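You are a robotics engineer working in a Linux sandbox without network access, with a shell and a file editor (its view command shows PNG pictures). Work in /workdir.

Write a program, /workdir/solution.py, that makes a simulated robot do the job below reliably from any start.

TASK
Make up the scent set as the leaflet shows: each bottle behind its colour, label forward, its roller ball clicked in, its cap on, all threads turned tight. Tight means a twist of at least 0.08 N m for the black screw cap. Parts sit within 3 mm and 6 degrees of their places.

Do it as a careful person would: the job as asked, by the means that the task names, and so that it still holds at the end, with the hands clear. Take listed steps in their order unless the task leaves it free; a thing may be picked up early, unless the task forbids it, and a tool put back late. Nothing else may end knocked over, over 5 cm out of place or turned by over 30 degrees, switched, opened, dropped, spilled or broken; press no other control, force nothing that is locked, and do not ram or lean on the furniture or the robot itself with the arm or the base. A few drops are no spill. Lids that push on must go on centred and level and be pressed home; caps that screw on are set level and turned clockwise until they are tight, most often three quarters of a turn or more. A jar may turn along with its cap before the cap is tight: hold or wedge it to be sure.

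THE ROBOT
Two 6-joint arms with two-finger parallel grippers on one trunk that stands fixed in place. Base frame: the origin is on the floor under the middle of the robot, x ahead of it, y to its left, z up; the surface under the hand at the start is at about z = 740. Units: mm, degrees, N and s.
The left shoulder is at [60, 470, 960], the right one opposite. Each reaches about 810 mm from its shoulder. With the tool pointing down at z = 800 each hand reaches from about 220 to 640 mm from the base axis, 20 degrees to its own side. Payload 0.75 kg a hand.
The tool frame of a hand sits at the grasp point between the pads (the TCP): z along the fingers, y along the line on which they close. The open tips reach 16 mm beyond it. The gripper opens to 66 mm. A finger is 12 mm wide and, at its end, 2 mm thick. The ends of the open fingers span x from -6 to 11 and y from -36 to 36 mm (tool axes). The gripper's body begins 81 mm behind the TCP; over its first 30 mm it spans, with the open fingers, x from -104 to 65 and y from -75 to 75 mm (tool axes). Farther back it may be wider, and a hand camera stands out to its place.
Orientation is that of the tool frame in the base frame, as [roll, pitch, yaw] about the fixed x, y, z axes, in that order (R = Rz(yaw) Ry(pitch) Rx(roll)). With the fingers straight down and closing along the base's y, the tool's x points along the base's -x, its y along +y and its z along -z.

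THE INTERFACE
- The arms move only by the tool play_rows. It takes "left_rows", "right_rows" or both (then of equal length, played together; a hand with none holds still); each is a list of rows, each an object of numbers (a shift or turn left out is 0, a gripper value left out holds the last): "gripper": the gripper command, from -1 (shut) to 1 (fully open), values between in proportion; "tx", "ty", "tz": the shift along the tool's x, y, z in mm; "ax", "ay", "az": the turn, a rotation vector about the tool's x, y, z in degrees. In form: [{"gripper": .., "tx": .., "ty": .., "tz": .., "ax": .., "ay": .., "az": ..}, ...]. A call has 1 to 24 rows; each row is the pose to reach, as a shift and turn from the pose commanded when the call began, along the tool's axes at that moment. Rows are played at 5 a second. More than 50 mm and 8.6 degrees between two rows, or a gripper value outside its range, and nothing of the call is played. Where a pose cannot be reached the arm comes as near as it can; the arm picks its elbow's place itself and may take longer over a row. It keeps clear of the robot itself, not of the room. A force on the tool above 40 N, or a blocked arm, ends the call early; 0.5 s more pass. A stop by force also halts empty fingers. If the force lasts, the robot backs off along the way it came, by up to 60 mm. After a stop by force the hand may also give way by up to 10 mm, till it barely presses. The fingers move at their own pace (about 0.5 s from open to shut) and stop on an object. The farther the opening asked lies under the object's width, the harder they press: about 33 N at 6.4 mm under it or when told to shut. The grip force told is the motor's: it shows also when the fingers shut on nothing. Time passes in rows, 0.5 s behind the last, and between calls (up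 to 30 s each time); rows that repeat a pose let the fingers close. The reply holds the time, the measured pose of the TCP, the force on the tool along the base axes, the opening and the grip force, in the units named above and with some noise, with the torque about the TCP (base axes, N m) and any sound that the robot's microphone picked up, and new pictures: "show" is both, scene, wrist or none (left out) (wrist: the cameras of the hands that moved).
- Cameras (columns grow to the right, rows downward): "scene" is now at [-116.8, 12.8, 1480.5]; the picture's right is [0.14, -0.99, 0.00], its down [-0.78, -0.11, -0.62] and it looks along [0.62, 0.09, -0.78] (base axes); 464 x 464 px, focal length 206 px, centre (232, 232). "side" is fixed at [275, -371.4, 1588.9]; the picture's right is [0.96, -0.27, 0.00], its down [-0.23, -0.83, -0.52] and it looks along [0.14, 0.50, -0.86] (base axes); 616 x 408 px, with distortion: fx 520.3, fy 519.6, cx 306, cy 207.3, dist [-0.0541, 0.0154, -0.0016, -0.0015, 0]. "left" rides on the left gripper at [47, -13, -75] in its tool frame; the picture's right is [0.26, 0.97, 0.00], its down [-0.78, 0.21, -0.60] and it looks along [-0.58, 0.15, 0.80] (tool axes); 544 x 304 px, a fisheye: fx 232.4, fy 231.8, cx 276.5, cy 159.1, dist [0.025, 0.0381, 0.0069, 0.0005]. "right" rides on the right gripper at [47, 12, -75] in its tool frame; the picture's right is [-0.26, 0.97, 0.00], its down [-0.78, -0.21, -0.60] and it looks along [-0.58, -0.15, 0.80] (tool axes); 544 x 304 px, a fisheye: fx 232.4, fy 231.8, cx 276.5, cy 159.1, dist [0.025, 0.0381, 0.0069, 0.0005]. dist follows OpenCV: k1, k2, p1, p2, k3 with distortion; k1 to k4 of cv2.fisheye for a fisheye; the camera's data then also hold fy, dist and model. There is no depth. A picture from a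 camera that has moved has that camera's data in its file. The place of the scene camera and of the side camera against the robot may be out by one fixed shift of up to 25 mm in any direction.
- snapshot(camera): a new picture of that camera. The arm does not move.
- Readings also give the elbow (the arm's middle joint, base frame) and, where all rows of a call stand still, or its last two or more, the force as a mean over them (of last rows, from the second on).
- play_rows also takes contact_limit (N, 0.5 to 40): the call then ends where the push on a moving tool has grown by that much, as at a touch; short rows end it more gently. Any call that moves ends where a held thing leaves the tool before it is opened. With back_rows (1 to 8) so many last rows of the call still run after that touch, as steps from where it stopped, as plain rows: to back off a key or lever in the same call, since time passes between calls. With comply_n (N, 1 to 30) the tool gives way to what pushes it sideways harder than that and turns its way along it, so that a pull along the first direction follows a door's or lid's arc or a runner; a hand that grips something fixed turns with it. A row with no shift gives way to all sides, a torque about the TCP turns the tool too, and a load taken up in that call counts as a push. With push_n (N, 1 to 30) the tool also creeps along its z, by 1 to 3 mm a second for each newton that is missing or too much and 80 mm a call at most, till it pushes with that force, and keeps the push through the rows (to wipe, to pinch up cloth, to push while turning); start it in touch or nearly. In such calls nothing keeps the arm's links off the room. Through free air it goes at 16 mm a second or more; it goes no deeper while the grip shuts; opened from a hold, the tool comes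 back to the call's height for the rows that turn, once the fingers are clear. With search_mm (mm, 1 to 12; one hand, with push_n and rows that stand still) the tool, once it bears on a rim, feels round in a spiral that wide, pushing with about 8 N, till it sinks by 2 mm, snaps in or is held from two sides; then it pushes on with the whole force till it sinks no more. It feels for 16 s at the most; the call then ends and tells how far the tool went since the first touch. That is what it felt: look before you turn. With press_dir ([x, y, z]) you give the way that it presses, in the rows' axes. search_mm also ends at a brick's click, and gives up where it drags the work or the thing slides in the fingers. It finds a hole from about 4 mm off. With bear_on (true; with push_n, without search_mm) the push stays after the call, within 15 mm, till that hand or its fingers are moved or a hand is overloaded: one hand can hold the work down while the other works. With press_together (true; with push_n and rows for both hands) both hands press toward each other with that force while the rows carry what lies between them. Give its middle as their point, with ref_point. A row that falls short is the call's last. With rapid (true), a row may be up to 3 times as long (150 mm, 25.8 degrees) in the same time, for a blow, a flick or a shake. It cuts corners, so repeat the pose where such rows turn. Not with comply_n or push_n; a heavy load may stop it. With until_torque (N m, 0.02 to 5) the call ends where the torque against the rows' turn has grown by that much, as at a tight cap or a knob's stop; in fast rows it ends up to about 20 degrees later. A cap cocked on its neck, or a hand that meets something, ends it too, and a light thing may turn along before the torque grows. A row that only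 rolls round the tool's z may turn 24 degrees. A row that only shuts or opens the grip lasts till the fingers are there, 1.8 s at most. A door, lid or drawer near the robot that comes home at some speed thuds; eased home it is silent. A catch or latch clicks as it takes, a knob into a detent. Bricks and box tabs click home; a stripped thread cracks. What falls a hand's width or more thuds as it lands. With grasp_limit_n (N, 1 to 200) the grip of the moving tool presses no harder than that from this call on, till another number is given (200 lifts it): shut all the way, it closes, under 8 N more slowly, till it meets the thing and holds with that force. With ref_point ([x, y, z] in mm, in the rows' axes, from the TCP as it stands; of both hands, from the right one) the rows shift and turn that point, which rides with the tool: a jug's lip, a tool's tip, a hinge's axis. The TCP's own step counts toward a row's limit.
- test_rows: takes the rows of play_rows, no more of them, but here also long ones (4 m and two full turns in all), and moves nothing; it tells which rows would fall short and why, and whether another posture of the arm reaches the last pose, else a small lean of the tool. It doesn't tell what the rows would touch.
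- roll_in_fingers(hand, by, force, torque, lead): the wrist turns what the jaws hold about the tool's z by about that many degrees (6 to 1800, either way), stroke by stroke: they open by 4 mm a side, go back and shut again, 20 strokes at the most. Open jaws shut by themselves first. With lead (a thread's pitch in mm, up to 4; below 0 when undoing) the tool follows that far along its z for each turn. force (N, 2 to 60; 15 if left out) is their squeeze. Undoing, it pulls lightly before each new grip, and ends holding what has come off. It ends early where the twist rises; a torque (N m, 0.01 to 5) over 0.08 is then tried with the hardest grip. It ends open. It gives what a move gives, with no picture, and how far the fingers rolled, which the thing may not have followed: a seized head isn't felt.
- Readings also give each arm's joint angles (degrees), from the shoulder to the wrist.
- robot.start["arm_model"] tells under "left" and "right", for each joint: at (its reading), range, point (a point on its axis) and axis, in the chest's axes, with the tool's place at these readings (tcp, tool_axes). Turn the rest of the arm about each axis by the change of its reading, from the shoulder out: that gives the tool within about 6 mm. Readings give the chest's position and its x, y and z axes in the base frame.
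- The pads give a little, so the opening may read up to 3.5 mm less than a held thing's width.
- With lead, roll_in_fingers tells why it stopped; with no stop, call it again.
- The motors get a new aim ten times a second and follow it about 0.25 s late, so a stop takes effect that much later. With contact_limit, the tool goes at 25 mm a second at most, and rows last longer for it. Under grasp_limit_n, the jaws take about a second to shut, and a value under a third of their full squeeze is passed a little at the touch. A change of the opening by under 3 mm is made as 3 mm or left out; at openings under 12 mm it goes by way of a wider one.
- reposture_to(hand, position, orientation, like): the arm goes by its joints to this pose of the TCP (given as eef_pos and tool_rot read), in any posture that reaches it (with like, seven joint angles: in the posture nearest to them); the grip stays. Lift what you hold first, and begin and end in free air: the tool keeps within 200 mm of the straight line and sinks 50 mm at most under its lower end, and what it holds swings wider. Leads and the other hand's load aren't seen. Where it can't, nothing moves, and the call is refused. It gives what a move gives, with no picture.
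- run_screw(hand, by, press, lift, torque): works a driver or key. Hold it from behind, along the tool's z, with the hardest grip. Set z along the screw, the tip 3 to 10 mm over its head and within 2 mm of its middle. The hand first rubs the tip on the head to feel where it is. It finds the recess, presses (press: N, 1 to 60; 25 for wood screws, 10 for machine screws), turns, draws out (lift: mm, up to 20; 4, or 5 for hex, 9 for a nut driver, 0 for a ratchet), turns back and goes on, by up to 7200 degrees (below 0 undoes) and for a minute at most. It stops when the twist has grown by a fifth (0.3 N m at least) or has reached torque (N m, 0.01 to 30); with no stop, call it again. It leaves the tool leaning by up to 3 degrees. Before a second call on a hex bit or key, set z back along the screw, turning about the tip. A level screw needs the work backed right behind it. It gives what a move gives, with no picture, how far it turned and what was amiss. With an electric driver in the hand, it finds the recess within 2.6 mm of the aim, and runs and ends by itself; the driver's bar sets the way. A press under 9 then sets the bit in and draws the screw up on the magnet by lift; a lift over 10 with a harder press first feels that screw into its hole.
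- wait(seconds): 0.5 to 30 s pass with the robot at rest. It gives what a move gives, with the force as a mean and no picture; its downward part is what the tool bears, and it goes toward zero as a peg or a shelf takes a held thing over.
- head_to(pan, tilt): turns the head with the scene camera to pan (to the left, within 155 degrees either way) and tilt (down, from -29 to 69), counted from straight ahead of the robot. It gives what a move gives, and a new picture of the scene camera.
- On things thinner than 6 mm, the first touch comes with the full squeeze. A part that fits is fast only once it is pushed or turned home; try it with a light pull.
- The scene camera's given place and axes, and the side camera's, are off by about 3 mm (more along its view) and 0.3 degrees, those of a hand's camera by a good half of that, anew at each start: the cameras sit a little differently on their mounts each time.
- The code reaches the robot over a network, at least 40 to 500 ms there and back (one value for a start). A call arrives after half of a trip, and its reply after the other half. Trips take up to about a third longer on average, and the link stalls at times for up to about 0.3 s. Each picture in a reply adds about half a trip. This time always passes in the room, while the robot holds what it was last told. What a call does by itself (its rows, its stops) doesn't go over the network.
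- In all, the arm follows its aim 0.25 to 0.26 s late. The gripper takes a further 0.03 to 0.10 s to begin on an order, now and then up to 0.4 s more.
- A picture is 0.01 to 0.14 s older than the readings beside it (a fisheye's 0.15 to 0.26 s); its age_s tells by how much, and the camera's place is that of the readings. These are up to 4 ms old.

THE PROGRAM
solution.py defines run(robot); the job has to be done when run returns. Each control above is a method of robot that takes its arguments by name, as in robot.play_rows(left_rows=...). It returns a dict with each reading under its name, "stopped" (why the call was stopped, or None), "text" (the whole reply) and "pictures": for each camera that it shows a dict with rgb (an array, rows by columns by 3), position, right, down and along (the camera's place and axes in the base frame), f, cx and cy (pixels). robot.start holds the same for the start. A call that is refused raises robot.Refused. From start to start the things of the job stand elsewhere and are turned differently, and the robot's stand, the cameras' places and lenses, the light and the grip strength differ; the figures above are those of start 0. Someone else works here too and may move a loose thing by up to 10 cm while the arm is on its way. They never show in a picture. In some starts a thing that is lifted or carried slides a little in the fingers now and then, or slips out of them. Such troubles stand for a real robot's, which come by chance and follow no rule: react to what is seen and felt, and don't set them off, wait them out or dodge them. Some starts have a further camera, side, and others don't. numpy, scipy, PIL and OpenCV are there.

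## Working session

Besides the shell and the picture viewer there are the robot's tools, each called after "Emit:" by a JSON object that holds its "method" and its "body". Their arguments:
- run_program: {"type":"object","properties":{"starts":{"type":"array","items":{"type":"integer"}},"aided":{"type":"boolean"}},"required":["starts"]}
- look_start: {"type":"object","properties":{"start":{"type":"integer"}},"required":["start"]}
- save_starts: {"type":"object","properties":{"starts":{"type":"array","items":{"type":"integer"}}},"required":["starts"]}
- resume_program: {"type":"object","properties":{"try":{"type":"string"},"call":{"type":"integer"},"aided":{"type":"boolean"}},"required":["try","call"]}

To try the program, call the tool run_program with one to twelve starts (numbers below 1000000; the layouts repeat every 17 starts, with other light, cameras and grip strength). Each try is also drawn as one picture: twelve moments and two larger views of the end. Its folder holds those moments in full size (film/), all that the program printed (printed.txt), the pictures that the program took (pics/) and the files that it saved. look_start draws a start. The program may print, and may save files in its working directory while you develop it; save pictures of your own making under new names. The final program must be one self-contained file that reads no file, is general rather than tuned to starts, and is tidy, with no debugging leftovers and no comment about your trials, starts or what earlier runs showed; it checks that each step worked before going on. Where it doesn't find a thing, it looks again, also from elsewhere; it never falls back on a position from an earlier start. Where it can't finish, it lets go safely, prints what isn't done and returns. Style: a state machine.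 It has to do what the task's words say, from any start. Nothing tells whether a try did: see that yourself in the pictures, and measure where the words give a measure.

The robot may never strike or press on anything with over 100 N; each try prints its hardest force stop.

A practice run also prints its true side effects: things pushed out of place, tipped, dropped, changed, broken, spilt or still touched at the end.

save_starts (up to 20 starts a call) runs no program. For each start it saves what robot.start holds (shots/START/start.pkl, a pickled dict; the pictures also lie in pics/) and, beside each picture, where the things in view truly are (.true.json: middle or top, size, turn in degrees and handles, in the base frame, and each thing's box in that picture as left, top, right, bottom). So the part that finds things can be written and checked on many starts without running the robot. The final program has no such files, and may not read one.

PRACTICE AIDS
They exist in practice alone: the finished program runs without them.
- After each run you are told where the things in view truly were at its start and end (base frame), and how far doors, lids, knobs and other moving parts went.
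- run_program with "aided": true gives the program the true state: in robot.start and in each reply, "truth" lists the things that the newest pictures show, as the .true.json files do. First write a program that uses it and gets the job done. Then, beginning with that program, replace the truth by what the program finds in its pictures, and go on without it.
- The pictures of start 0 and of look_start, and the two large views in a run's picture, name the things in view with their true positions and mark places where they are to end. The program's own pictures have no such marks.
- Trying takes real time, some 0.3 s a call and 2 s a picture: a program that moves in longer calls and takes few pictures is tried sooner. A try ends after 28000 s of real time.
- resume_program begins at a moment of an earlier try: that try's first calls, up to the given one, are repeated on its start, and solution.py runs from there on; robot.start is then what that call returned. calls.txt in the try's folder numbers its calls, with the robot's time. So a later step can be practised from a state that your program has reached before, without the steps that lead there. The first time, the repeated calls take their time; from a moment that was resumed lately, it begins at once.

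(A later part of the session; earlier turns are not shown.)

```bash
cd /workdir && cat parts/65_hand.py
```

```text
# ---------------------------------------------------------------- handling

def likeliest_opening(misses):
    """How far off its believed place an opening is most likely to be met, given the offsets at which it was missed."""
    x, y = np.meshgrid(*[np.arange(-5, 5.1, 0.25)] * 2)
    belief = (1 + (x * x + y * y) / 4) ** -3
    for miss in misses:
        belief *= 1 - 0.9 * np.exp(-(np.hypot(x - miss[0], y - miss[1]) / 0.9) ** 4)
    best = np.argmax(cv2.GaussianBlur(belief, (0, 0), 3))
    return np.array([x.flat[best], y.flat[best], 0])


class Hand:
    """An arm with its camera and with the part that it holds."""

    def __init__(self, arm, planner):
        self.arm, self.planner, self.bench = arm, planner, planner.bench
        self.held, self.in_hand = None, None  # the part, and its pose in the tool's axes
        self.misses = []  # where the held part has met the rim of its place
        self.parked = False

    def look(self):
        return View(self.arm.robot.snapshot(camera=self.arm.side)["pictures"][self.arm.side], self.arm)

    def go(self, path, opening=None, learn=True):
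        """Follows a joint path."""
        self.parked = False
        self.arm.follow(path, opening, learn=learn)
        if self.held and not self.holds():
            raise Trouble(f"the {self.held.kind.name} is no longer between the fingers")

    def move(self, goal, step=40.0, opening=None):
        self.go(self.arm.line(goal, step), opening)

    def travel(self, goal, opening=None):
        """Goes to a pose, over whatever stands in between."""
        body = hand_points(max(self.arm.width, opening or 0))
        if self.held:
            body = np.vstack([body] + self.held.kind.shape.corners(self.in_hand))
        up, across, down = self.planner.route(self.arm, goal, body, 25.0 if self.held else 42.0)
        if up:
            self.go(up)
        self.go(across, opening)
        if down:
            self.move(goal)

    def park(self):
        if not self.parked:
            self.travel(parking(self.arm))
            self.parked = True

    def view_of(self, point, distance, heading, lean=0.0):
        """A view of a point from about this far beyond the fingers; None if the arm cannot get there."""
        goal = self.planner.viewpoint(self.arm, point, np.array([-0.15 * distance, 0, distance]), heading, lean)
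        if goal is None:
            return None
        self.travel(goal, None if self.held else Arm.FULL_OPENING)
        return self.look()

    def heading_to(self, point):
        return heading_of(point - self.arm.shoulder)

    # holding

    @property
    def load(self):
        """The pose of the held part."""
        return self.arm.T @ self.in_hand

    @property
    def lean(self):
        return angle_between(self.arm.T[:3, 2], -Z)

    def holds(self):
        return self.arm.width > 7

    def close_on(self, tool, width, clearance, height=2.5):
        """Comes down along the tool's axis, centring the fingers before they pass the thing's top, and shuts them."""
        arm = self.arm
        self.move(backed(tool, clearance), step=15)
        arm.settle(backed(tool, clearance), PINCH, within=2.0, height=5.0)
        self.move(tool, step=9)
        arm.settle(tool, PINCH, within=1.2, height=height, tries=12)
        arm.rest(0)
        if not width - 6 < arm.width < width + 2.5:
            raise Trouble(f"the fingers closed to {arm.width:.0f} mm on a thing of {width:.0f} mm")

    def take(self, part, grip):
        """Grips a part that has just been seen."""
        kind = part.kind
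        self.close_on(part.T @ grip, 2 * kind.radius, kind.height - kind.pinches[0] + 10, 1.5 if kind is ROLLER else 2.5)
        in_hand = inverse(self.arm.T) @ part.T
        self.held, self.in_hand, self.misses = part, shifted(in_hand, -Y * apply(in_hand, apply(grip, PINCH))[1]), []

    def see_held(self, view):
        """Measures how the part sits between the fingers, where it may have slid or swivelled."""
        shape, sights = self.held.kind.shape.outlined_by("any"), [(view.in_hand(), view.free)]
        T, score = shape.fit(self.in_hand, sights, [1.5, 0.4, 0.7, 1, 2, 1.5], (4, 2, 2), PINCH)
        down, kept = -self.arm.T[2, :3], score
        for slide, swivel in itertools.product((0, 3, 6), (0, -10, 10)) if score < 0.8 else ():
            guess = nudged(pose(PINCH), np.r_[slide * down, Y * swivel]) @ pose(-PINCH) @ self.in_hand
            other, agreement = shape.fit(guess, sights, [2.5, 0.4, 2.5, 1, 6, 1.5], (8, 4, 2, 2), PINCH)
            if agreement > max(score, kept + 0.15, 0.7):
                T, score = other, agreement
        print("  held", round(kept, 2), round(score, 2), twist_between(self.in_hand, T))
        self.in_hand = T

    def release(self):
        """Opens the fingers a little and backs away. A held part keeps the pose in which it was left."""
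        arm = self.arm
        if self.held:
            self.held.T, self.held = self.load, None
        if arm.opening == 0:
            arm.rest()
            arm.rest(arm.width + 2 * FINGER_GAP + 2)
        self.back_away()

    def back_away(self):
        arm = self.arm
        for goal in (backed(arm.T, HOVER), shifted(arm.T, Z * 35)):
            if arm.within_range(arm.refine(goal, arm.q), slack=8) is not None:
                return self.move(goal, step=15)

    # putting in place

    def tool_for(self, target):
        """The tool pose that puts the held part at the target; a round part keeps the turn about its axis that it has."""
        if self.held.kind.round:
            target = pose(target[:3, 3], rot(np.cross(self.load[:3, 2], target[:3, 2]) / RAD) @ self.load[:3, :3])
        return target @ inverse(self.in_hand)

    def height_over(self, target):
        return self.load[2, 3] - target[2, 3]

    def sink(self, depth, rows=4):
        """Goes down by the shoulder alone, so that a part which meets a rim stays where it is."""
        self.go(list(np.linspace(self.arm.q, self.arm.dipped(self.arm.q, depth), rows + 1)[1:]), learn=False)

    def dip(self, target, depth, within):
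        """Centres the held part a little over the target, and sinks it to a depth under it. Returns the height reached."""
        arm = self.arm

        def above():
            return arm.forward(arm.dipped(arm.line(self.tool_for(target))[-1], -5))

        self.move(above(), step=6)
        self.see_held(self.look())
        arm.settle(above(), self.in_hand[:3, 3], within, height=2.0)
        self.sink(self.height_over(target) + depth)
        return self.height_over(target)

    def put_in(self, rim):
        """Dips the held part until it passes the rim of its place. Tells whether it did.

        The camera is unsure only of the part's distance. Each touch on the rim gives its height, and so that distance.
        """
        kind = self.held.kind
        for _ in range(4):
            height = self.dip(shifted(rim, likeliest_opening(self.misses)), kind.drop + 3, 0.8 if kind.round else 1.0)
            print("  dipped", self.load[:3, 3] - rim[:3, 3], self.arm.push, round(self.lean))
            if height < -kind.drop / 2:
                return True
            ray = unit(self.in_hand[:3, 3] - self.arm.eye[:3, 3])
            self.in_hand = shifted(self.in_hand, ray * np.clip(height, -3, 3) / -(self.arm.T[2, :3] @ ray))
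            self.misses.append(self.load[:3, 3] - rim[:3, 3])
        return False

    def press(self):
        """Presses the held part straight down, harder by steps, until it snaps home or the force is all that is allowed."""
        arm, foot = self.arm, self.load[:3, 3]
        self.sink(3, rows=1)
        for _ in range(12):
            print("  press", self.load[:3, 3] - foot, arm.push, arm.sounds)
            if "snap" in arm.sounds or arm.push > 35:
                break
            arm.shift_command(arm.bias_for(-Z * min(6, 0.8 * (37 - arm.push)), foot))

    def screw(self):
        """Turns the held cap clockwise under a light push, for one stroke of the wrist. Tells whether it came tight."""
        arm = self.arm

        def room():
            return STROKE / 2 - arm.clockwise @ arm.q

        self.sink(3, rows=1)
        while room() > 15 and not arm.shift_command(arm.clockwise * room(), until_torque=0.1):
            twists = [0.0]
            while room() > -10 and (len(twists) < 5 or np.mean(twists[-2:]) > 0.6 * TIGHT):
                arm.shift_command(arm.clockwise * 3)
                twists.append(arm.twist)
                print("  twist", room(), twists[-1], arm.width)
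                if np.mean(twists[-2:]) > TIGHT:
                    return True
        return False

    def wind_back(self):
        self.arm.shift_command(-self.arm.clockwise * (STROKE / 2 + self.arm.clockwise @ self.arm.q), pace=23.0)

    def drag(self, grip, path):
        """Slides the block, which the fingers hold by a wall, along places (x, y, yaw)."""
        arm, poses = self.arm, self.bench.survey.poses
        metric, effort, index = np.array([1, 1, 60 * RAD]), 4.0, 0  # a turn counts as the way that the block's weight goes
        tilt = turn_of(poses["block"][:3, :3] @ rot(-Z * heading_of(poses["block"][:3, 0])))
        held = inverse(arm.T) @ poses["block"]

        def place():
            block = arm.T @ held
            return np.r_[block[:2, 3], path[index][2] + wrap(heading_of(block[:3, 0]) - path[index][2])]

        try:
            for _ in range(3 * len(path)):
                now = place()
                while index < len(path) - 1 and norm((path[index] - now) * metric) < 18:
                    index += 1
                step = (path[index] - now) * metric
                if norm(step) < 12 or effort > 20 or arm.width < 15:
                    break
                way, block, site = unit(step), arm.T @ held, apply(inverse(held), PINCH)
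                goal = now + way * min(norm(step), 25) / metric
                goal = pose([*goal[:2], 0], rot(tilt * (1 - index / len(path))) @ rot(Z * goal[2]))
                pinch = np.r_[apply(goal, site)[:2], max(apply(block, site)[2] - 1.5, TABLE_Z + BLOCK_HEIGHT + site[2] + 0.5)]
                pull = effort * way * min(1, norm(step) / 20)
                path_of_arm = arm.line(shifted(goal @ grip, pinch - apply(goal @ grip, PINCH)), 8)
                arm.follow(path_of_arm, bias=arm.bias_for([*pull[:2], 0], block[:3, 3], Z * pull[2] * 0.06), learn=False)
                gone = (place() - now) * metric @ way
                effort = max(0.0, effort + np.clip((min(norm(step), 25) - gone) / 8, -3, 2))
                view = self.look()
                seen, score = BLOCK.fit(arm.T @ held, [(view, view.free)], [2, 2, 2, 4, 4, 3], (10, 5, 2, 2), apply(arm.T, PINCH))
                print("  drag", index, len(path), place(), block[2, 3], gone, effort, score, turn_of(arm.T @ inverse(seen @ grip)))
                if score > 0.6:
                    held = inverse(arm.T) @ seen
        finally:
            poses["block"] = arm.T @ held
```

```bash
cd /workdir && cat parts/70_job.py
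```

```text
# ---------------------------------------------------------------- the job

class Job:
    """The state machine. Each state is a method that returns the name of the next one."""

    def __init__(self, robot):
        self.robot = robot
        self.arms = [Arm(robot, "left"), Arm(robot, "right")]
        self.survey = Survey(self.arms)
        self.bench = Bench(self.survey)
        self.planner = Planner(self.bench, self.arms)
        self.hands = [Hand(arm, self.planner) for arm in self.arms]
        self.hand = self.hands[0]
        self.colour, self.kind, self.part, self.move = None, None, None, None  # the step of the leaflet that is in hand
        self.block_known, self.stock_taken = False, False
        self.hints = {}  # for each kind, where a part was lost or only glimpsed
        self.visits, self.given_up = Counter(), set()
        self.state = "orient"

    def run(self):
        while self.state:
            self.step()

    def step(self):
        self.visits[self.state] += 1
        self.visits[self.state, self.colour, self.kind] += 1
        try:
            self.state = getattr(self, self.state)()
        except (Trouble, self.robot.Refused) as trouble:
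            print(f"Trouble in {self.state}: {trouble}")
            self.state = "recover" if self.visits["recover"] < 40 else None

    def tried(self, state):
        """How often a state has been entered for the step that is in hand."""
        return self.visits[state, self.colour, self.kind]

    def use(self, arm):
        """Gives the room to one arm."""
        other = self.hands[1 - self.arms.index(arm)]
        self.hand = other
        other.park()
        self.hand = self.hands[self.arms.index(arm)]
        return self.hand

    def nearest_first(self, point):
        return sorted(self.arms, key=lambda arm: norm(arm.shoulder - point))

    def choose(self):
        """Goes by the leaflet: the block, then all bottles, all roller balls and all caps."""
        if self.visits["choose"] > 250 or self.visits["recover"] > 30:
            return "finish"
        if not self.block_known:
            return "locate_block" if self.visits["locate_block"] < 8 else "finish"
        if not self.stock_taken:
            return "take_stock"
        if not self.planner.block_is_handy() and self.visits["slide_block"] < 8:
            return "slide_block"
        for level, colour in itertools.product(range(3), COLOURS):
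            stack = self.bench.stacks[colour]
            if colour in self.given_up or len(stack) > level and stack[level].fast:
                continue
            self.colour, self.kind = colour, (BOTTLES[colour], ROLLER, CAP)[level]
            if self.tried("recover") > 7:
                self.given_up.add(colour)
                continue
            if len(stack) > level:
                self.part = stack[level]
                return "click_roller" if self.kind is ROLLER else "screw_cap"
            parts = [part for part in self.bench.loose if part.kind is self.kind]
            if not parts:
                return "find"
            self.part = min(parts, key=lambda part: part.middle[0] + 2 * part.tilt)
            return "fetch" if self.part.sure else "examine"
        return "finish"

    # getting to know the table

    def orient(self):
        """Clears the scene camera's view and finds the board."""
        for hand in self.hands:
            arm = hand.arm
            self.survey.see_fingers(View(self.robot.start["pictures"][arm.side], arm))
            hand.go(arm.sweep(arm.q, arm.solve(parking(arm))))
            hand.parked = True
        view = self.scene()
        board, score = best_match(view, BOARD_PATTERN, TABLE_Z + BOARD_HEIGHT, (480, 70), 200, range(-30, 31, 2), 6)
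        print("board", score)
        self.survey.place("board", board, [15, 15, 0.3, 0.1, 0.1, 2])
        self.survey.place("block", shifted(board, Z * BLOCK_HEIGHT), np.ones(6))
        return "locate_block"

    def scene(self):
        return View(self.robot.snapshot(camera="scene")["pictures"]["scene"])

    def areas(self):
        """Points from over which the whole of the table within reach can be seen."""
        on_board = [apply(self.bench.board, [0, y, 15]) for y in (0, 220, -220)]
        return on_board + [np.array([280, y, TABLE_Z + 15]) for y in (-30, 220, -250)]

    def locate_block(self):
        """Looks for the block with the scene camera, and where that fails with the hands' cameras."""
        for hand in self.hands:
            hand.park()
        for area in [None] + self.areas():
            if area is None:
                view, around, radius = self.scene(), (400, 30), 280
            else:
                hand = self.use(self.nearest_first(area)[0])
                view, around, radius = hand.view_of(area, 200, hand.heading_to(area), 10), area, 160
            if view is None:
                continue
            block, score = best_match(view, BLOCK_PATTERN, TABLE_Z + BLOCK_HEIGHT + 8, around, radius, range(0, 360, 5), 4)
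            print("locate", area, score, block[:3, 3], heading_of(block[:3, 0]))
            if score > 0.12:
                block[2, 3] = self.bench.ground(block[:3, 3], bare=True)[0] + BLOCK_HEIGHT
                if self.block_found_at(block):
                    return "choose"
        raise Trouble("the block is not to be seen")

    def block_found_at(self, rough):
        """Measures the block, and with it the arms, from three sides with each hand. Tells whether the views agree."""
        self.survey.place("block", rough, [20, 20, 5, 3, 3, 6])
        agreed = 0
        for arm in sorted(self.nearest_first(rough[:3, 3]), key=lambda arm: self.hands[self.arms.index(arm)].parked):
            hand, locked = self.use(arm), False
            for heading, distance in ((0, 150), (70, 100), (-70, 100)):
                block = self.bench.block
                view = hand.view_of(block[:3, 3], distance, hand.heading_to(block[:3, 3]) + heading * arm.sign)
                if view is None:
                    continue
                seen_at, yaws = block, heading_of(block[:3, 0]) + np.arange(-14, 15, 2)
                if not locked:
                    seen_at, score = best_match(view, BLOCK_PATTERN, block[2, 3], block[:3, 3], 70, yaws, 2.5)
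                    print("match", score, twist_between(block, seen_at))
                hiding = [corners for part in self.bench.loose for corners in part.corners]
                hiding += [apply(seen_at @ inverse(block), corners) for part in self.bench.placed for corners in part.corners]
                if self.survey.update(view, "block", hiding, None if locked else seen_at):
                    agreed, locked = agreed + 1, True
                    if not self.stock_taken:
                        self.survey.update(view, "board", BLOCK.corners(self.bench.block))
                print("block", agreed, arm.offsets, self.bench.block[:3, 3])
            if not agreed:
                break
        self.block_known = agreed >= 2
        return self.block_known

    def take_stock(self):
        """Finds the parts at each end of the board."""
        for arm in sorted(self.arms, key=lambda arm: arm is not self.hand.arm):
            hand = self.use(arm)
            middle = apply(self.bench.board, [0, 220 * arm.sign, 15 + 10 * arm.sign])
            views = [view for view in (hand.view_of(middle, 150, heading * arm.sign, 15) for heading in (-80, 0, 80)) if view]
            for view in views:
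                self.survey.update(view, "board", BLOCK.corners(self.bench.block))
            for kind in BOTTLES.values() if arm.side == "left" else (CAP, ROLLER):
                self.take_note(kind, views)
        self.stock_taken = True
        return "choose"

    def take_note(self, kind, views):
        """Adds the missing parts of a kind that two of these views show. Tells whether there were any."""
        missing = kind.count - sum(part.kind is kind for part in self.bench.parts)
        found = []
        for part in self.bench.search(kind, views)[:missing] if missing and views else ():
            if sum(view.sample(view.free, np.vstack(part.corners)).mean() > 0.5 for view in views) > 1:
                self.bench.add(part)
                found.append(part)
            else:
                self.hints[kind] = part.middle
        for part in found:
            for view, free in self.bench.sights(part, views):
                part.read_marks(view, free)
            print("found", kind.name, part.middle, round(part.tilt), part.votes)
        return bool(found)

    def slide_block(self):
        """Draws the heavy block along the table to where both hands can work on it."""
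        path = self.planner.block_path()
        chosen = self.planner.block_grip(path)
        if chosen is None:
            raise Trouble("no grip on the block is within reach")
        arm, grip, thickness, path = chosen
        hand = self.use(arm)
        hand.travel(backed(self.bench.block @ grip, HOVER + 10), thickness + 2 * FINGER_GAP)
        self.see_block(hand.look())
        self.block_known = False
        hand.close_on(self.bench.block @ grip, thickness, 20)
        try:
            hand.drag(grip, path)
        except Trouble as trouble:
            print(f"The block was not drawn all the way: {trouble}")
        hand.release()
        self.survey.doubt("board", [2, 2, 0, 0, 0, 0.4])
        self.block_found_at(self.bench.block)
        return "choose"

    # looking closely

    def hidden_by_load(self, view):
        return self.hand.held.kind.shape.corners(view.tool @ self.hand.in_hand) if self.hand.held else []

    def see_block(self, view):
        """Corrects the block's pose by a close view, from the posture in which the hand is about to act."""
        hiding = [corners for part in self.bench.parts for corners in part.corners] + self.hidden_by_load(view)
        block, score = BLOCK.fit(self.bench.block, [(view, view.free_of(hiding))], [3, 3, 0.7, 0, 0, 1.5])
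        print("  block", round(score, 2), twist_between(self.bench.block, block))
        if score < 0.45:
            self.block_known = False
            raise Trouble("the block is not where it was")
        self.survey.poses["block"] = block

    def see_part(self, part, view, doubt=5.0):
        """Corrects the pose of a part that stands or lies by a close view. Tells whether it is there."""
        sights = self.bench.sights(part, [view], self.hidden_by_load(view))
        T, score = None, 0.0
        for shift in (0, X, -X, Y, -Y) if sights else ():
            guess = Part(part.kind, shifted(part.T, 1.5 * doubt * shift))
            fit = self.bench.fit_resting(guess, sights, doubt, (12, 6, 3, 2) if doubt > 2 else (6, 3, 2))
            T, score = max((T, score), fit, key=lambda fit: fit[1])
            if score > 0.75:
                break
        print("  see", part.kind.name, round(score, 2), twist_between(part.T, T) if score else None)
        if score < 0.55:
            return False
        part.T = T
        part.read_marks(*sights[0])
        return True

    def see_stack(self, view, least=0.45):
        """Corrects the poses of the block and of the topmost part in the pocket by a close view.

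        Returns how high that part sits above its place, or None if it is not there.
        """
        self.see_block(view)
        if not self.bench.stacks[self.colour]:
            return None
        part = self.bench.stacks[self.colour][-1]
        kind, place = part.kind, self.bench.place_for(part.kind, self.colour)
        part.T = shifted(place, Z * np.clip(part.T[2, 3] - place[2, 3], 0, kind.depth) * (not part.fast))
        sights = self.bench.sights(part, [view], self.hidden_by_load(view))
        guesses = [part.T] + [shifted(place, Z * kind.depth * share) for share in (0, 0.5, 1) if not part.fast]
        spread = [1.2, 1.2, 0, 0, 0, 0] if part.fast else [0.6, 0.6, 3, 0, 0, 0]
        fits = [kind.shape.fit(T, sights, spread, (6, 3, 2), sunk=kind.hidden) for T in guesses if sights]
        T, score = max(fits, key=lambda fit: fit[1], default=(place, 0.0))
        print("  stack", kind.name, round(score, 2), twist_between(place, T)[:3])
        if score < least:
            return None
        part.T = T
        return T[2, 3] - place[2, 3]

    # fetching

    def lose(self, part):
        """Forgets where a part was, but for a hint where to look for it."""
        print(f"The {part.kind.name} is not where it was.")
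        self.hints[part.kind] = part.middle
        self.bench.forget(part)
        return "find"

    def find(self):
        """Looks for a missing part, first around where it was last, then all over the table."""
        if self.kind in self.hints and self.found_in_place():
            return "choose"
        near = self.hints.get(self.kind, apply(self.bench.board, Y * (-220 if self.kind.round else 220)))
        areas, swing = sorted(self.areas(), key=lambda area: norm(area - near)), 25 * self.tried("find") % 75
        for _ in range(len(areas) + 3):
            if not areas and self.kind not in self.hints:
                break
            area = self.hints.pop(self.kind) if self.kind in self.hints else areas.pop(0)
            area = np.r_[area[:2], self.bench.ground(area)[0] + 15]
            hand = self.use(self.nearest_first(area)[0])
            views = [hand.view_of(area, 150, hand.heading_to(area) + heading + swing, 15) for heading in (-100, -25, 50)]
            if self.take_note(self.kind, [view for view in views if view]):
                return "choose"
        if any(part.kind is self.kind for part in self.bench.loose):
            return "choose"
        raise Trouble(f"no {self.kind.name} is to be seen")

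    def found_in_place(self):
        """Tells whether a part that was lost over its place has gone into it, and if so takes note of it."""
        part = Part(self.kind, self.bench.place_for(self.kind, self.colour))
        if norm((part.middle - self.hints[self.kind])[:2]) > 15:
            return False
        self.bench.add(part, self.colour)
        for heading in (-60, 60):
            view = self.hand.view_of(apply(part.T, Z * self.kind.height), 60, self.hand.heading_to(part.middle) + heading, 10)
            height = self.see_stack(view, least=0.65) if view else None
            if height is not None and (self.kind.round or height < 3.5):
                part.fast = not self.kind.round
                return True
        self.bench.forget(part)
        return False

    def examine(self):
        """Looks at the faces that have not been seen, to find a bottle's label or a cap's opening."""
        part = self.part
        hand = self.use(self.nearest_first(part.middle)[0])
        for _ in range(4):
            outward = hand.heading_to(part.middle)
            faces = [(vote - abs(wrap(heading_of(-normal) - outward)) / 1800, heading_of(-normal))
                     for vote, (_, normal) in zip(part.votes, part.marks()) if normal[2] > -0.5]
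            view = hand.view_of(part.middle, 70, max(faces)[1], 15)
            if view and not self.see_part(part, view):
                return self.lose(part)
            print("examine", part.votes)
            if part.sure:
                return "fetch"
        raise Trouble(f"it is not clear which way the {part.kind.name} faces")

    def fetch(self):
        """Picks up the part in a grip that suits its next move."""
        part, place = self.part, self.bench.place_for(self.kind, self.colour)
        plans = (self.planner.plan(part, place, self.bench.stacks[self.colour], gap) for gap in (FINGER_GAP, 2.5))
        self.move = move = next(filter(None, plans), None)
        if move is None:
            raise Trouble(f"the {part.kind.name} is out of reach")
        hand, expected = self.use(move.arm), part.T
        hand.travel(backed(part.T @ move.grip, HOVER), 2 * (part.kind.radius + move.gap))
        if not self.see_part(part, hand.look()):
            return self.lose(part)
        change = twist_between(expected, part.T)
        if norm(change[:3]) > 14 or norm(change[3:]) > 15 or not part.sure:
            return "choose"
        hand.take(part, move.grip)
        print("took", part.kind.name, hand.arm.side, hand.arm.width, hand.in_hand[:3, 3], inverse(move.grip)[:3, 3])
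        self.bench.forget(part)
        hand.move(shifted(hand.arm.T, Z * 28), step=8)
        return "insert" if norm(move.target[:3, 3] - place[:3, 3]) < 1 else "set_down"

    def carry(self, height):
        """Brings the part to this height over its target, and sees how it sits in the fingers. Returns the view."""
        hand = self.hand
        hand.travel(shifted(self.move.target @ self.move.grip, Z * height))
        view = hand.look()
        hand.see_held(view)
        return view

    def set_down(self):
        """Puts the part on a free spot, from where it can be taken in a better grip."""
        hand, part = self.hand, self.hand.held
        self.carry(25)
        hand.dip(self.move.target, 3, within=2.0)
        hand.release()
        part.T = pose(np.r_[part.T[:2, 3], self.move.target[2, 3]], self.move.target)
        self.bench.add(part)
        return "choose"

    # assembling

    def insert(self):
        """Puts the held part into its pocket, into the bottle's neck or over it."""
        hand, kind, stack = self.hand, self.kind, self.bench.stacks[self.colour]
        self.see_stack(self.carry(kind.overhead))
        rim = shifted(self.bench.place_for(kind, self.colour), Z * kind.depth)
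        if stack:
            rim[:2, 3] = stack[-1].T[:2, 3]
        if kind is CAP:
            over_ball = shifted(hand.tool_for(rim), Z * 22)
            hand.move(over_ball, step=10)
            hand.arm.settle(over_ball, hand.in_hand[:3, 3], within=1.5, height=3.0)
        hand.arm.sounds = ""
        if not hand.put_in(rim):
            raise Trouble(f"the {kind.name} does not go into its place")
        self.part.T = hand.load
        self.bench.add(self.part, self.colour)
        if not kind.round:
            return "seat_bottle"
        if kind is CAP or hand.lean > 15:
            hand.release()
        return "click_roller" if kind is ROLLER else "screw_cap"

    def seat_bottle(self):
        """Lowers the bottle to the bottom of its pocket and checks how it stands."""
        hand, part = self.hand, self.part
        target = self.bench.place_for(self.kind, self.colour)
        hand.go(hand.arm.line(hand.tool_for(target), 4), learn=False)
        hand.sink(hand.height_over(target) + 3, rows=1)
        hand.release()
        part.T = target
        height = self.see_stack(hand.look())
        part.fast = height is not None and height < 3.5
        return "choose" if part.fast else self.lose(part)

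    def take_in_place(self):
        """Grips the roller ball or cap that sits on its bottle from straight above. Tells whether it is there."""
        part, arms = self.part, sorted(self.arms, key=lambda arm: arm is not self.hand.arm)
        move = self.planner.upright_move(part, self.bench.stacks[self.colour], arms)
        if move is None:
            raise Trouble(f"no hand can stand upright over the {self.colour} bottle")
        hand = self.use(move.arm)
        hand.travel(backed(part.T @ move.grip, HOVER), 2 * (part.kind.radius + FINGER_GAP))
        turn = part.T[:3, :3] @ move.grip[:3, :3]
        if self.see_stack(hand.look()) is None:
            return False
        hand.take(part, pose(apply(move.grip, AXIAL_PINCH), part.T[:3, :3].T @ turn) @ pose(-AXIAL_PINCH))
        print("  took", hand.arm.width, hand.in_hand[:3, 3], hand.arm.q)
        return True

    def click_roller(self):
        """Presses the roller ball home. It has to be heard to snap, or to bear the full push twice and then sit low."""
        part = self.part
        if not self.hand.held and not self.take_in_place():
            return self.lose(part)
        hand = self.hand
        hand.press()
        snapped = "snap" in hand.arm.sounds
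        hand.release()
        height = self.see_stack(hand.look())
        if height is None:
            return self.lose(part)
        part.fast = height < 4 if snapped else height < 2 and self.tried("click_roller") > 2
        if not part.fast:
            raise Trouble("the roller ball has not clicked in")
        return "choose"

    def screw_cap(self):
        """Gives the cap one stroke. It is done when the twist has risen and it sits down on the bottle's shoulder."""
        part = self.part
        if not self.take_in_place():
            return self.lose(part)
        hand = self.hand
        tight = hand.screw()
        hand.release()
        if not tight and self.tried("screw_cap") < 9:
            hand.wind_back()
            return "screw_cap"
        height = self.see_stack(hand.look())
        part.fast = tight and height is not None and height < 4
        if not part.fast:
            raise Trouble("the cap is not screwed home")
        return "choose"

    # ending

    def recover(self):
        """Gets the hand clear. A part that is still loose in the fingers is tried again, or else put aside."""
        hand, part = self.hand, self.hand.held
        if part and part not in self.bench.placed and hand.holds():
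            hand.move(shifted(hand.arm.T, Z * 30), step=10)
            if self.block_known and 0 < self.tried("insert") % 3:
                return "insert"
            self.move = self.planner.move_aside(hand.arm, part, hand.in_hand)
            return "set_down" if self.move else "insert"
        hand.release()
        if part and part not in self.bench.placed:
            return self.lose(part)
        return "choose"

    def finish(self):
        for hand in self.hands:
            hand.park()
        for colour, stack in self.bench.stacks.items():
            done = sum(part.fast for part in stack)
            if done < 3:
                print(f"Not done for the {colour} bottle: {', '.join(STEPS[done:])}.")


def run(robot):
    Job(robot).run()
```

```bash
cd /workdir && cat parts/40_shapes.py parts/55_parts.py
```

```text
# ---------------------------------------------------------------- the shapes of things

def box(length, width, bottom, top):
    return np.array([[x * length / 2, y * width / 2, z] for x in (-1, 1) for y in (-1, 1) for z in (bottom, top)])


def rounded_box(width, height, radius):
    ways = unit([way for way in itertools.product((0, 1, 2), repeat=3) if max(way) == 2])
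    core = box(width - 2 * radius, width - 2 * radius, radius, height - radius)
    return np.vstack([corner + radius * ways * np.sign(corner - core.mean(0)) for corner in core])


def taper(*sections):
    return np.array([[x, y, z] for z, xs, ys in sections for x in xs for y in ys], float)


def ring(radius, z, count=24):
    angles = np.arange(count) * 2 * np.pi / count
    return np.c_[radius * np.cos(angles), radius * np.sin(angles), np.full(count, z)]


def turned(*profile):
    """The corners of a round body, from (radius, height) pairs."""
    return np.vstack([ring(radius, z) for radius, z in profile])


def rectangle(centre, a, b, spacing=3.0, corner=2.0):
    """Points along a rectangle with the half sides a and b, short of its corners, with tangents and outward ways."""
    points, tangents, outward = [], [], []
    for along, across in ((a, b), (a, -b), (b, a), (b, -a)):
        half = norm(along) - corner
        for t in np.linspace(-half, half, max(2, round(2 * half / spacing) + 1)):
            points.append(centre + across + unit(along) * t)
            tangents.append(unit(along))
            outward.append(unit(across))
    return np.array(points), np.array(tangents), np.array(outward)


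def circle(radius, z, count=24):
    outward = ring(1, 0, count)
    return ring(radius, z, count), np.cross(Z, outward), outward


class Shape:
    """Convex bodies and flat markings, each with the cue that ends at its outline."""

    def __init__(self, bodies, markings=()):
        self.bodies = bodies  # (corners, cue)
        self.markings = markings  # (points, tangents, outward ways, cue, the normal of their face)

    def corners(self, T):
        return [apply(T, corners) for corners, _ in self.bodies]

    def outlined_by(self, cue):
        return Shape([(corners, old and cue) for corners, old in self.bodies], self.markings)

    def edges(self, T, eye, spacing):
        """The visible edges as (points, normals, cue)."""
        bodies, edges = self.corners(T), []
        for corners, (_, cue) in zip(bodies, self.bodies):
            if cue:
                points, normals = silhouette(corners, eye, spacing)
                keep = np.ones(len(points), bool)
                for other in bodies:
                    if other is not corners:
                        keep &= ~covered_by(other, eye, points, 0.3)
                edges.append((points[keep], normals[keep], cue))
        for points, tangents, outward, cue, face in self.markings:
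            points = apply(T, points)
            keep = unit(eye - points) @ (T[:3, :3] @ face) > 0.25
            normals = unit(np.cross(points - eye, tangents @ T[:3, :3].T))
            normals *= np.sign(np.sum(normals * (outward @ T[:3, :3].T), axis=1, keepdims=True))
            edges.append((points[keep], normals[keep], cue))
        return [edge for edge in edges if len(edge[0])]

    def measure(self, view, T, reach, free, spacing=None, sunk=0.0):
        """The edge points that were found, their normals and offsets, and how many were in sight.

        sunk is how much of the shape's foot is hidden in a hole.
        """
        spacing = spacing or 2.5 * norm(T[:3, 3] - view.eye) / view.focal[0]
        points, normals, offsets, in_sight = [np.empty((0, 3))], [np.empty((0, 3))], [np.empty(0)], 0
        for P, N, cue in self.edges(T, view.eye, spacing):
            offset, visible, found = view.find_edges(P, N, cue, reach, free)
            shown = (P - T[:3, 3]) @ T[:3, 2] > (sunk - 0.3 if sunk else -np.inf)
            found &= shown
            points.append(P[found])
            normals.append(N[found])
            offsets.append(offset[found])
            in_sight += int(np.sum(visible & shown | found))
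        return np.vstack(points), np.vstack(normals), np.concatenate(offsets), in_sight

    def fit(self, T, sights, spread, reaches=(8, 4, 2, 2), about=None, sunk=0.0):
        """Fits the pose to the sights, each a view and its free pixels; spread is how far off T may be.

        Returns the pose and the share of the edges in sight that agree with it.
        """
        pivot = pose(T[:3, 3] if about is None else about)
        prior, change, now = np.diag(np.square(np.maximum(spread, 0.01))), np.zeros(6), T
        for reach in reaches:
            rows, offsets, in_sight = [], [], 0
            for view, free in sights:
                points, normals, offset, count = self.measure(view, now, reach, free, sunk=sunk)
                rows.append(twist_rows(view, points, normals, pivot[:3, 3] + change[:3]))
                offsets.append(offset)
                in_sight += count
            rows, offsets = np.vstack(rows), np.concatenate(offsets)
            step, _ = robust_step(rows, offsets, reach / 4, prior, change)
            change += step
            now = nudged(pivot, change) @ inverse(pivot) @ T
        return now, np.sum(np.abs(offsets - rows @ step) < 1.2) / max(in_sight, 16)


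class Solid:
    """A box with rounded upright edges, as a thing to keep clear of. Its origin lies on its z axis."""

    def __init__(self, T, length, width, bottom, top, corner=0.0):
        self.back, self.corner = inverse(T @ pose(Z * (bottom + top) / 2)), corner
        self.half = np.array([length / 2 - corner, width / 2 - corner, (top - bottom) / 2])
        self.centre, self.radius = inverse(self.back)[:3, 3], norm([length, width, top - bottom]) / 2

    def distance(self, points):
        d = np.abs(apply(self.back, points)) - self.half
        side = np.linalg.norm(np.maximum(d[..., :2], 0), axis=-1) + np.minimum(d[..., :2].max(-1), 0) - self.corner
        return np.hypot(np.maximum(side, 0), np.maximum(d[..., 2], 0)) + np.minimum(np.maximum(side, d[..., 2]), 0)


FINGER = [taper((16, (-1.5, 8.5), (0, 2)), (-35, (-19.4, 18.9), (4.8, 23.6))),  # tool axes; y from the tip's inner face
          taper((-35, (-19.4, 18.9), (4.8, 23.6)), (-43, (-23, 25), (5.5, 27)), (-66, (-31, 29), (7, 28)))]

COLOURS = ("pink", "green", "purple", "orange")  # along the block, as the leaflet shows
STEPS = ("standing it in its pocket", "clicking its roller ball in", "screwing its cap tight")
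TIGHT = 0.22  # the wrist's twist in N m that leaves, beyond its own friction, well over the 0.08 N m that is asked for
TABLE_Z = 740.0
WORKPLACE = (265.0, -25.0)  # where both hands reach all of the block's pockets

BOARD_DEPTH, BOARD_LENGTH, BOARD_HEIGHT = 190.0, 600.0, 12.0
BOARD = Shape([(box(BOARD_DEPTH, BOARD_LENGTH, -BOARD_HEIGHT, 0), "blue")])  # origin on its top; x away from the robot
RACK_ON_BOARD, RACK_LENGTH, RACK_WIDTH, RACK_HEIGHT = pose([0, -180, 0]), 174.0, 30.0, 11.0

BLOCK_LENGTH, BLOCK_WIDTH, BLOCK_HEIGHT, POCKET_DEPTH = 232.0, 72.0, 34.0, 24.0
POCKETS = {colour: np.array([(i - 1.5) * 55, 9, 0]) for i, colour in enumerate(COLOURS)}
PATCHES = {colour: np.array([(i - 1.5) * 55, -22.2, 0]) for i, colour in enumerate(COLOURS)}
BLOCK = Shape([(box(BLOCK_LENGTH, BLOCK_WIDTH, -BLOCK_HEIGHT, 0), None)],  # origin on its top; its front is -y
              [(*rectangle(POCKETS[c], X * 15.05, Y * 15.05), "shade", Z) for c in COLOURS]
              + [(*rectangle(PATCHES[c], X * 15.4, Y * 7.05, corner=4), c, Z) for c in COLOURS]
              + [(*rectangle(np.zeros(3), X * BLOCK_LENGTH / 2, Y * BLOCK_WIDTH / 2, 8), "white", Z)])


@dataclass(eq=False)
class Kind:
    """One kind of part. Its origin is the middle of its foot and its z points up its axis."""

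    name: str
    shape: Shape
    cue: str
    count: int
    height: float
    radius: float
    aliases: list  # the changes of pose that leave its outline as it is
    pinches: tuple  # the heights at which the fingers may take it, the best first
    steepest: int  # how far the tool may lean from its axis while it is put in place
    level: float  # how far its place lies above the pocket's floor
    depth: float  # how far above its place it meets the rim that it has to pass
    drop: float  # how far it sinks without force once it has passed that rim
    overhead: float  # how far above its place it is held for a look at that place
    hidden: float  # how much of its foot is out of sight in its place

    @property
    def round(self):
        return len(self.aliases) < 4


NECK_TOP, SHOULDER, PLUG = 75.0, 62.0, 8.0


def bottle(colour):
    shape = Shape([(rounded_box(28, SHOULDER, 3), "like " + colour),  # its label is on the -y face
                   (turned((8.5, SHOULDER), (8.5, 74.5), (8, NECK_TOP)), "like " + colour)],
                  [(*circle(5.9, NECK_TOP), "shade", Z)])
    return Kind(f"{colour} bottle", shape, colour, count=1, height=NECK_TOP, radius=14.0,
                aliases=[upright(np.zeros(3), yaw) for yaw in (0, 90, 180, 270)],
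                pinches=(46.0,), steepest=36, level=0.0, depth=POCKET_DEPTH, drop=7.0, overhead=46.0, hidden=40.0)


BOTTLES = {colour: bottle(colour) for colour in COLOURS}
ROLLER = Kind("roller ball", Shape([(turned((4.6, 0), (5.55, 1), (5.55, PLUG)), "plain"),
                                    (turned((8, PLUG), (8, 17.6), (5, 21)), "plain"),
                                    (turned((4.6, 21), (3.5, 22.6), (2, 23.6), (0.1, 24)), None)]),
              "white", count=4, height=24.0, radius=8.0, aliases=[pose()],
              pinches=(13.5, 15.0, 16.0), steepest=48, level=NECK_TOP - PLUG, depth=PLUG, drop=6.6, overhead=40.0, hidden=PLUG)
CAP = Kind("cap", Shape([(turned((12.9, 0), (12.9, 31.8), (11.7, 33)), "black")]),
           "black", count=4, height=33.0, radius=12.7, aliases=[pose(), pose(Z * 33, rot(Y * 180))],
           pinches=(18.0,), steepest=24, level=NECK_TOP - 12.5, depth=12.5, drop=5.0, overhead=54.0, hidden=0.0)
LABEL_POINTS = np.array([[x, -14, z] for x in np.linspace(-8, 8, 5) for z in np.linspace(33, 53, 6)])
MOUTH_POINTS = np.vstack([ring(2.5, 0, 8), ring(5.5, 0, 16), ring(11.2, 0, 24)])  # first the opening, then its rim


# ---------------------------------------------------------------- the small parts

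class Part:
    """A bottle, roller ball or cap whose pose is known. It moves with the estimate of the thing that it is tied to."""

    def __init__(self, kind, T):
        self.kind, self._local, self._poses, self._base = kind, T, {"room": pose()}, "room"
        self.votes = np.zeros(len(kind.aliases))  # for each of the poses that share its outline
        self.fast = False  # whether it is seated, clicked in or screwed tight

    @property
    def T(self):
        return self._poses[self._base] @ self._local

    @T.setter
    def T(self, T):
        self._local = inverse(self._poses[self._base]) @ T

    def tie_to(self, poses, name):
        self._local, self._poses, self._base = inverse(poses[name]) @ self.T, poses, name

    @property
    def middle(self):
        return apply(self.T, Z * self.kind.height / 2)

    @property
    def tilt(self):
        return angle_between(self.T[:3, 2], Z)

    @property
    def corners(self):
        return self.kind.shape.corners(self.T)

    @property
    def sure(self):
        """Whether it is known which face bears the label, or which end is open."""
        return len(self.votes) == 1 or self.votes[0] - self.votes[1:].max() > 0.6

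    def marks(self):
        """For each alias, the middle of the face that would bear the label or the opening, and that face's normal."""
        middle, normal = (np.zeros(3), -Z) if self.kind is CAP else (np.array([0, -14, 43]), -Y)
        return [(apply(self.T @ alias, middle), (self.T @ alias)[:3, :3] @ normal) for alias in self.kind.aliases]

    def read_marks(self, view, free):
        """Lets a view vote on where the label or the opening is, and renames the axes to suit."""
        if len(self.votes) == 1:
            return
        for i, (alias, (middle, normal)) in enumerate(zip(self.kind.aliases, self.marks())):
            facing = unit(view.eye - middle) @ normal
            points = apply(self.T @ alias, MOUTH_POINTS if self.kind is CAP else LABEL_POINTS)
            seen = view.sample(free, points) > 0
            if facing < 0.27 or seen.mean() < 0.7 or norm(view.eye - middle) > 280:
                continue
            if self.kind is CAP:
                inner, rim = np.split(view.sample(view.value, points), 2)
                evidence = (0.47 - np.median(inner) / max(np.median(rim), 0.01)) / 0.12
            else:
                evidence = (0.18 - np.median(view.sample(view.saturation, points)[seen])) / 0.07
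            self.votes[i] += np.clip(evidence, -1, 1) * min(1, facing / 0.5)
        best = int(np.argmax(self.votes))
        self.T, self.votes = self.T @ self.kind.aliases[best], np.roll(self.votes, -best)

    def solids(self):
        kind = self.kind
        if kind is ROLLER:
            return [Solid(self.T, 16, 16, PLUG, 23, 8), Solid(self.T, 11, 11, 0, PLUG, 5.5)]
        if kind is CAP:
            return [Solid(self.T, 26, 26, 0, kind.height, 13)]
        return [Solid(self.T, 28, 28, 0, SHOULDER, 3), Solid(self.T, 17, 17, SHOULDER, NECK_TOP, 8.5)]


class Bench:
    """What is known of everything on the table."""

    def __init__(self, survey):
        self.survey, self.loose = survey, []
        self.stacks = {colour: [] for colour in COLOURS}  # the parts that are in place, from the bottle upwards

    @property
    def board(self):
        return self.survey.poses["board"]

    @property
    def block(self):
        return self.survey.poses["block"]

    @property
    def placed(self):
        return [part for stack in self.stacks.values() for part in stack]

    @property
    def parts(self):
        return self.loose + self.placed

    def add(self, part, colour=None):
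        """Takes note of a part that lies loose, or that is in its place for this colour."""
        part.tie_to(self.survey.poses, "block" if colour else "board")
        (self.stacks[colour] if colour else self.loose).append(part)

    def forget(self, part):
        for parts in [self.loose, *self.stacks.values()]:
            if part in parts:
                parts.remove(part)

    def place_for(self, kind, colour):
        """Where a part of this colour's bottle belongs."""
        return self.block @ pose(POCKETS[colour] + Z * (kind.level - POCKET_DEPTH))

    def ground(self, points, bare=False):
        """The height of the surface under these points, without the block if bare, and whether that is the rack."""
        def over(T, length, width):
            return np.all(np.abs(apply(inverse(T), points)[..., :2]) < [length / 2, width / 2], axis=-1)
        rack = over(self.board @ RACK_ON_BOARD, RACK_LENGTH, RACK_WIDTH)
        z = np.where(over(self.board, BOARD_DEPTH + 4, BOARD_LENGTH + 4), self.board[2, 3], TABLE_Z) + rack * RACK_HEIGHT
        return np.where(over(self.block, BLOCK_LENGTH, BLOCK_WIDTH) & (not bare), self.block[2, 3], z), rack

    def rest_pose(self, kind, middle, heading=None):
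        """The pose of a part that stands with its middle over this point, or lies there with its top to the heading."""
        z, in_rack = self.ground(np.asarray(middle, float))
        if heading is None:
            return upright([middle[0], middle[1], z - PLUG * (in_rack and kind is ROLLER)])
        return pose([middle[0], middle[1], z + kind.radius], rot(Z * heading) @ rot(Y * 90)) @ pose(-Z * kind.height / 2)

    def sights(self, part, views, held=()):
        """The views that are near enough to the part, each with the pixels where nothing known stands before it."""
        sights = []
        for view in views:
            distance = norm(part.middle - view.eye)
            if distance < 360 and view.sample(view.free, np.vstack(part.corners)).any():
                bodies = [corners for other in self.parts if norm(other.middle - part.middle) > 14
                          and norm(other.middle - view.eye) < distance + 5 for corners in other.corners] + list(held)
                if part.middle[2] < self.block[2, 3] - 5 and self._behind_block(view.eye, part.middle):
                    bodies += BLOCK.corners(self.block)
                sights.append((view, view.free_of(bodies)))
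        return sights

    def _behind_block(self, eye, point):
        ray = np.linspace(point, eye, 60)
        solid = Solid(self.block, BLOCK_LENGTH, BLOCK_WIDTH, -BLOCK_HEIGHT, 0)
        return solid.distance(ray).min() < solid.distance(point) - 1

    def fit_resting(self, part, sights, doubt, reaches=(8, 4, 2, 2)):
        """Fits a part that stands or lies. Returns its pose and how well it agrees with the pictures."""
        lying = part.tilt > 45
        spread = [doubt, doubt, 1.0, 1.0 * lying, 1.0 * lying, 15 * (lying or not part.kind.round)]
        sunk = self.ground(part.middle)[0] - part.T[2, 3]
        return part.kind.shape.fit(part.T, sights, spread, reaches, part.middle, sunk * (sunk > 4))

    def search(self, kind, views):
        """The loose parts of a kind that these views show and that are not known yet, the surest first."""
        found = []
        for seed in self._seeds(kind, views):
            if any(norm((part.middle - seed)[:2]) < part.kind.radius + 3 for part in self.parts + [f[1] for f in found]):
                continue
            score, part = self._explain(kind, seed, views)
            if score > 0.55:
                found.append((score, part))
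        fresh = []
        for _, part in sorted(found, key=lambda item: -item[0]):
            if all(min(s.distance(part.middle) for s in other.solids()) > 0.6 * kind.radius for other in self.parts + fresh):
                fresh.append(part)
        return fresh

    def _seeds(self, kind, views, cell=3.0):
        """The places where the kind's cue gathers, in all views at once."""
        x, y = np.meshgrid(np.arange(-360, BOARD_DEPTH / 2 + 25, cell), np.arange(-450, 420, cell))
        grid = apply(self.board, np.stack([x, y, 0 * x], -1))
        ground, in_rack = self.ground(grid)
        known = [corners for part in self.parts for corners in part.corners]
        frees = [view.free_of(known + (BLOCK.corners(self.block) if kind is ROLLER else [])) for view in views]
        seeds = []
        for height in {kind.radius, 0.5 * kind.height if kind.round else 50.0}:
            grid[..., 2] = ground + height - PLUG / 2 * in_rack * (kind is ROLLER)
            votes, seen = 0.0, 0.3
            for view, free in zip(views, frees):
                weight = view.sample(free, grid) * (np.linalg.norm(grid - view.eye, axis=-1) < 360)
                votes, seen = votes + view.sample(view.cue(kind.cue), grid) * weight, seen + weight
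            votes = (votes / seen * (grid[..., 0] > 170)).astype(np.float32)
            votes = cv2.GaussianBlur(votes, (0, 0), 0.5 * kind.radius / cell) - cv2.GaussianBlur(votes, (0, 0), 2 * kind.radius / cell)
            peaks = (votes > 0.12) & (votes == cv2.dilate(votes, np.ones((5, 5), np.uint8)))
            seeds += zip(votes[peaks], grid[peaks])
        return [seed for _, seed in sorted(seeds, key=lambda item: -item[0])[:8 + 4 * kind.count]]

    def _explain(self, kind, seed, views):
        """The standing or lying part near a seed that fits the views best, with its score."""
        sights = self.sights(Part(kind, self.rest_pose(kind, seed)), views)
        standing = [self.rest_pose(kind, seed) @ pose(R=rot(Z * yaw)) for yaw in ([0] if kind.round else [0, 30, 60])]
        lying = [self.rest_pose(kind, seed, heading) for heading in range(0, 180 if kind is CAP else 360, 30)]
        best = (0.0, None)
        for guesses in (standing, lying) if sights else ():
            rough = [self.fit_resting(Part(kind, T), sights, 8, (10, 5)) for T in guesses]
            for T, _ in sorted(rough, key=lambda item: -item[1])[:3]:
                T, score = self.fit_resting(Part(kind, T), sights, 4, (4, 2, 2))
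                best = max(best, (score * (self._filled(Part(kind, T), sights) > 0.45), Part(kind, T)), key=lambda item: item[0])
            if best[0] > 0.8:
                break
        return best

    @staticmethod
    def _filled(part, sights):
        """How much of the part's inside shows its cue."""
        kind = part.kind
        heights = (10, 16) if kind is ROLLER else np.linspace(0.15, 0.8, 4) * kind.height
        points = apply(part.T, np.vstack([ring(0.75 * kind.radius, z, 8) for z in heights]))
        seen = [view.sample(view.cue(kind.cue), points)[view.sample(free, points) > 0] for view, free in sights]
        return float(np.concatenate(seen).mean()) if sum(map(len, seen)) else 0.0
```

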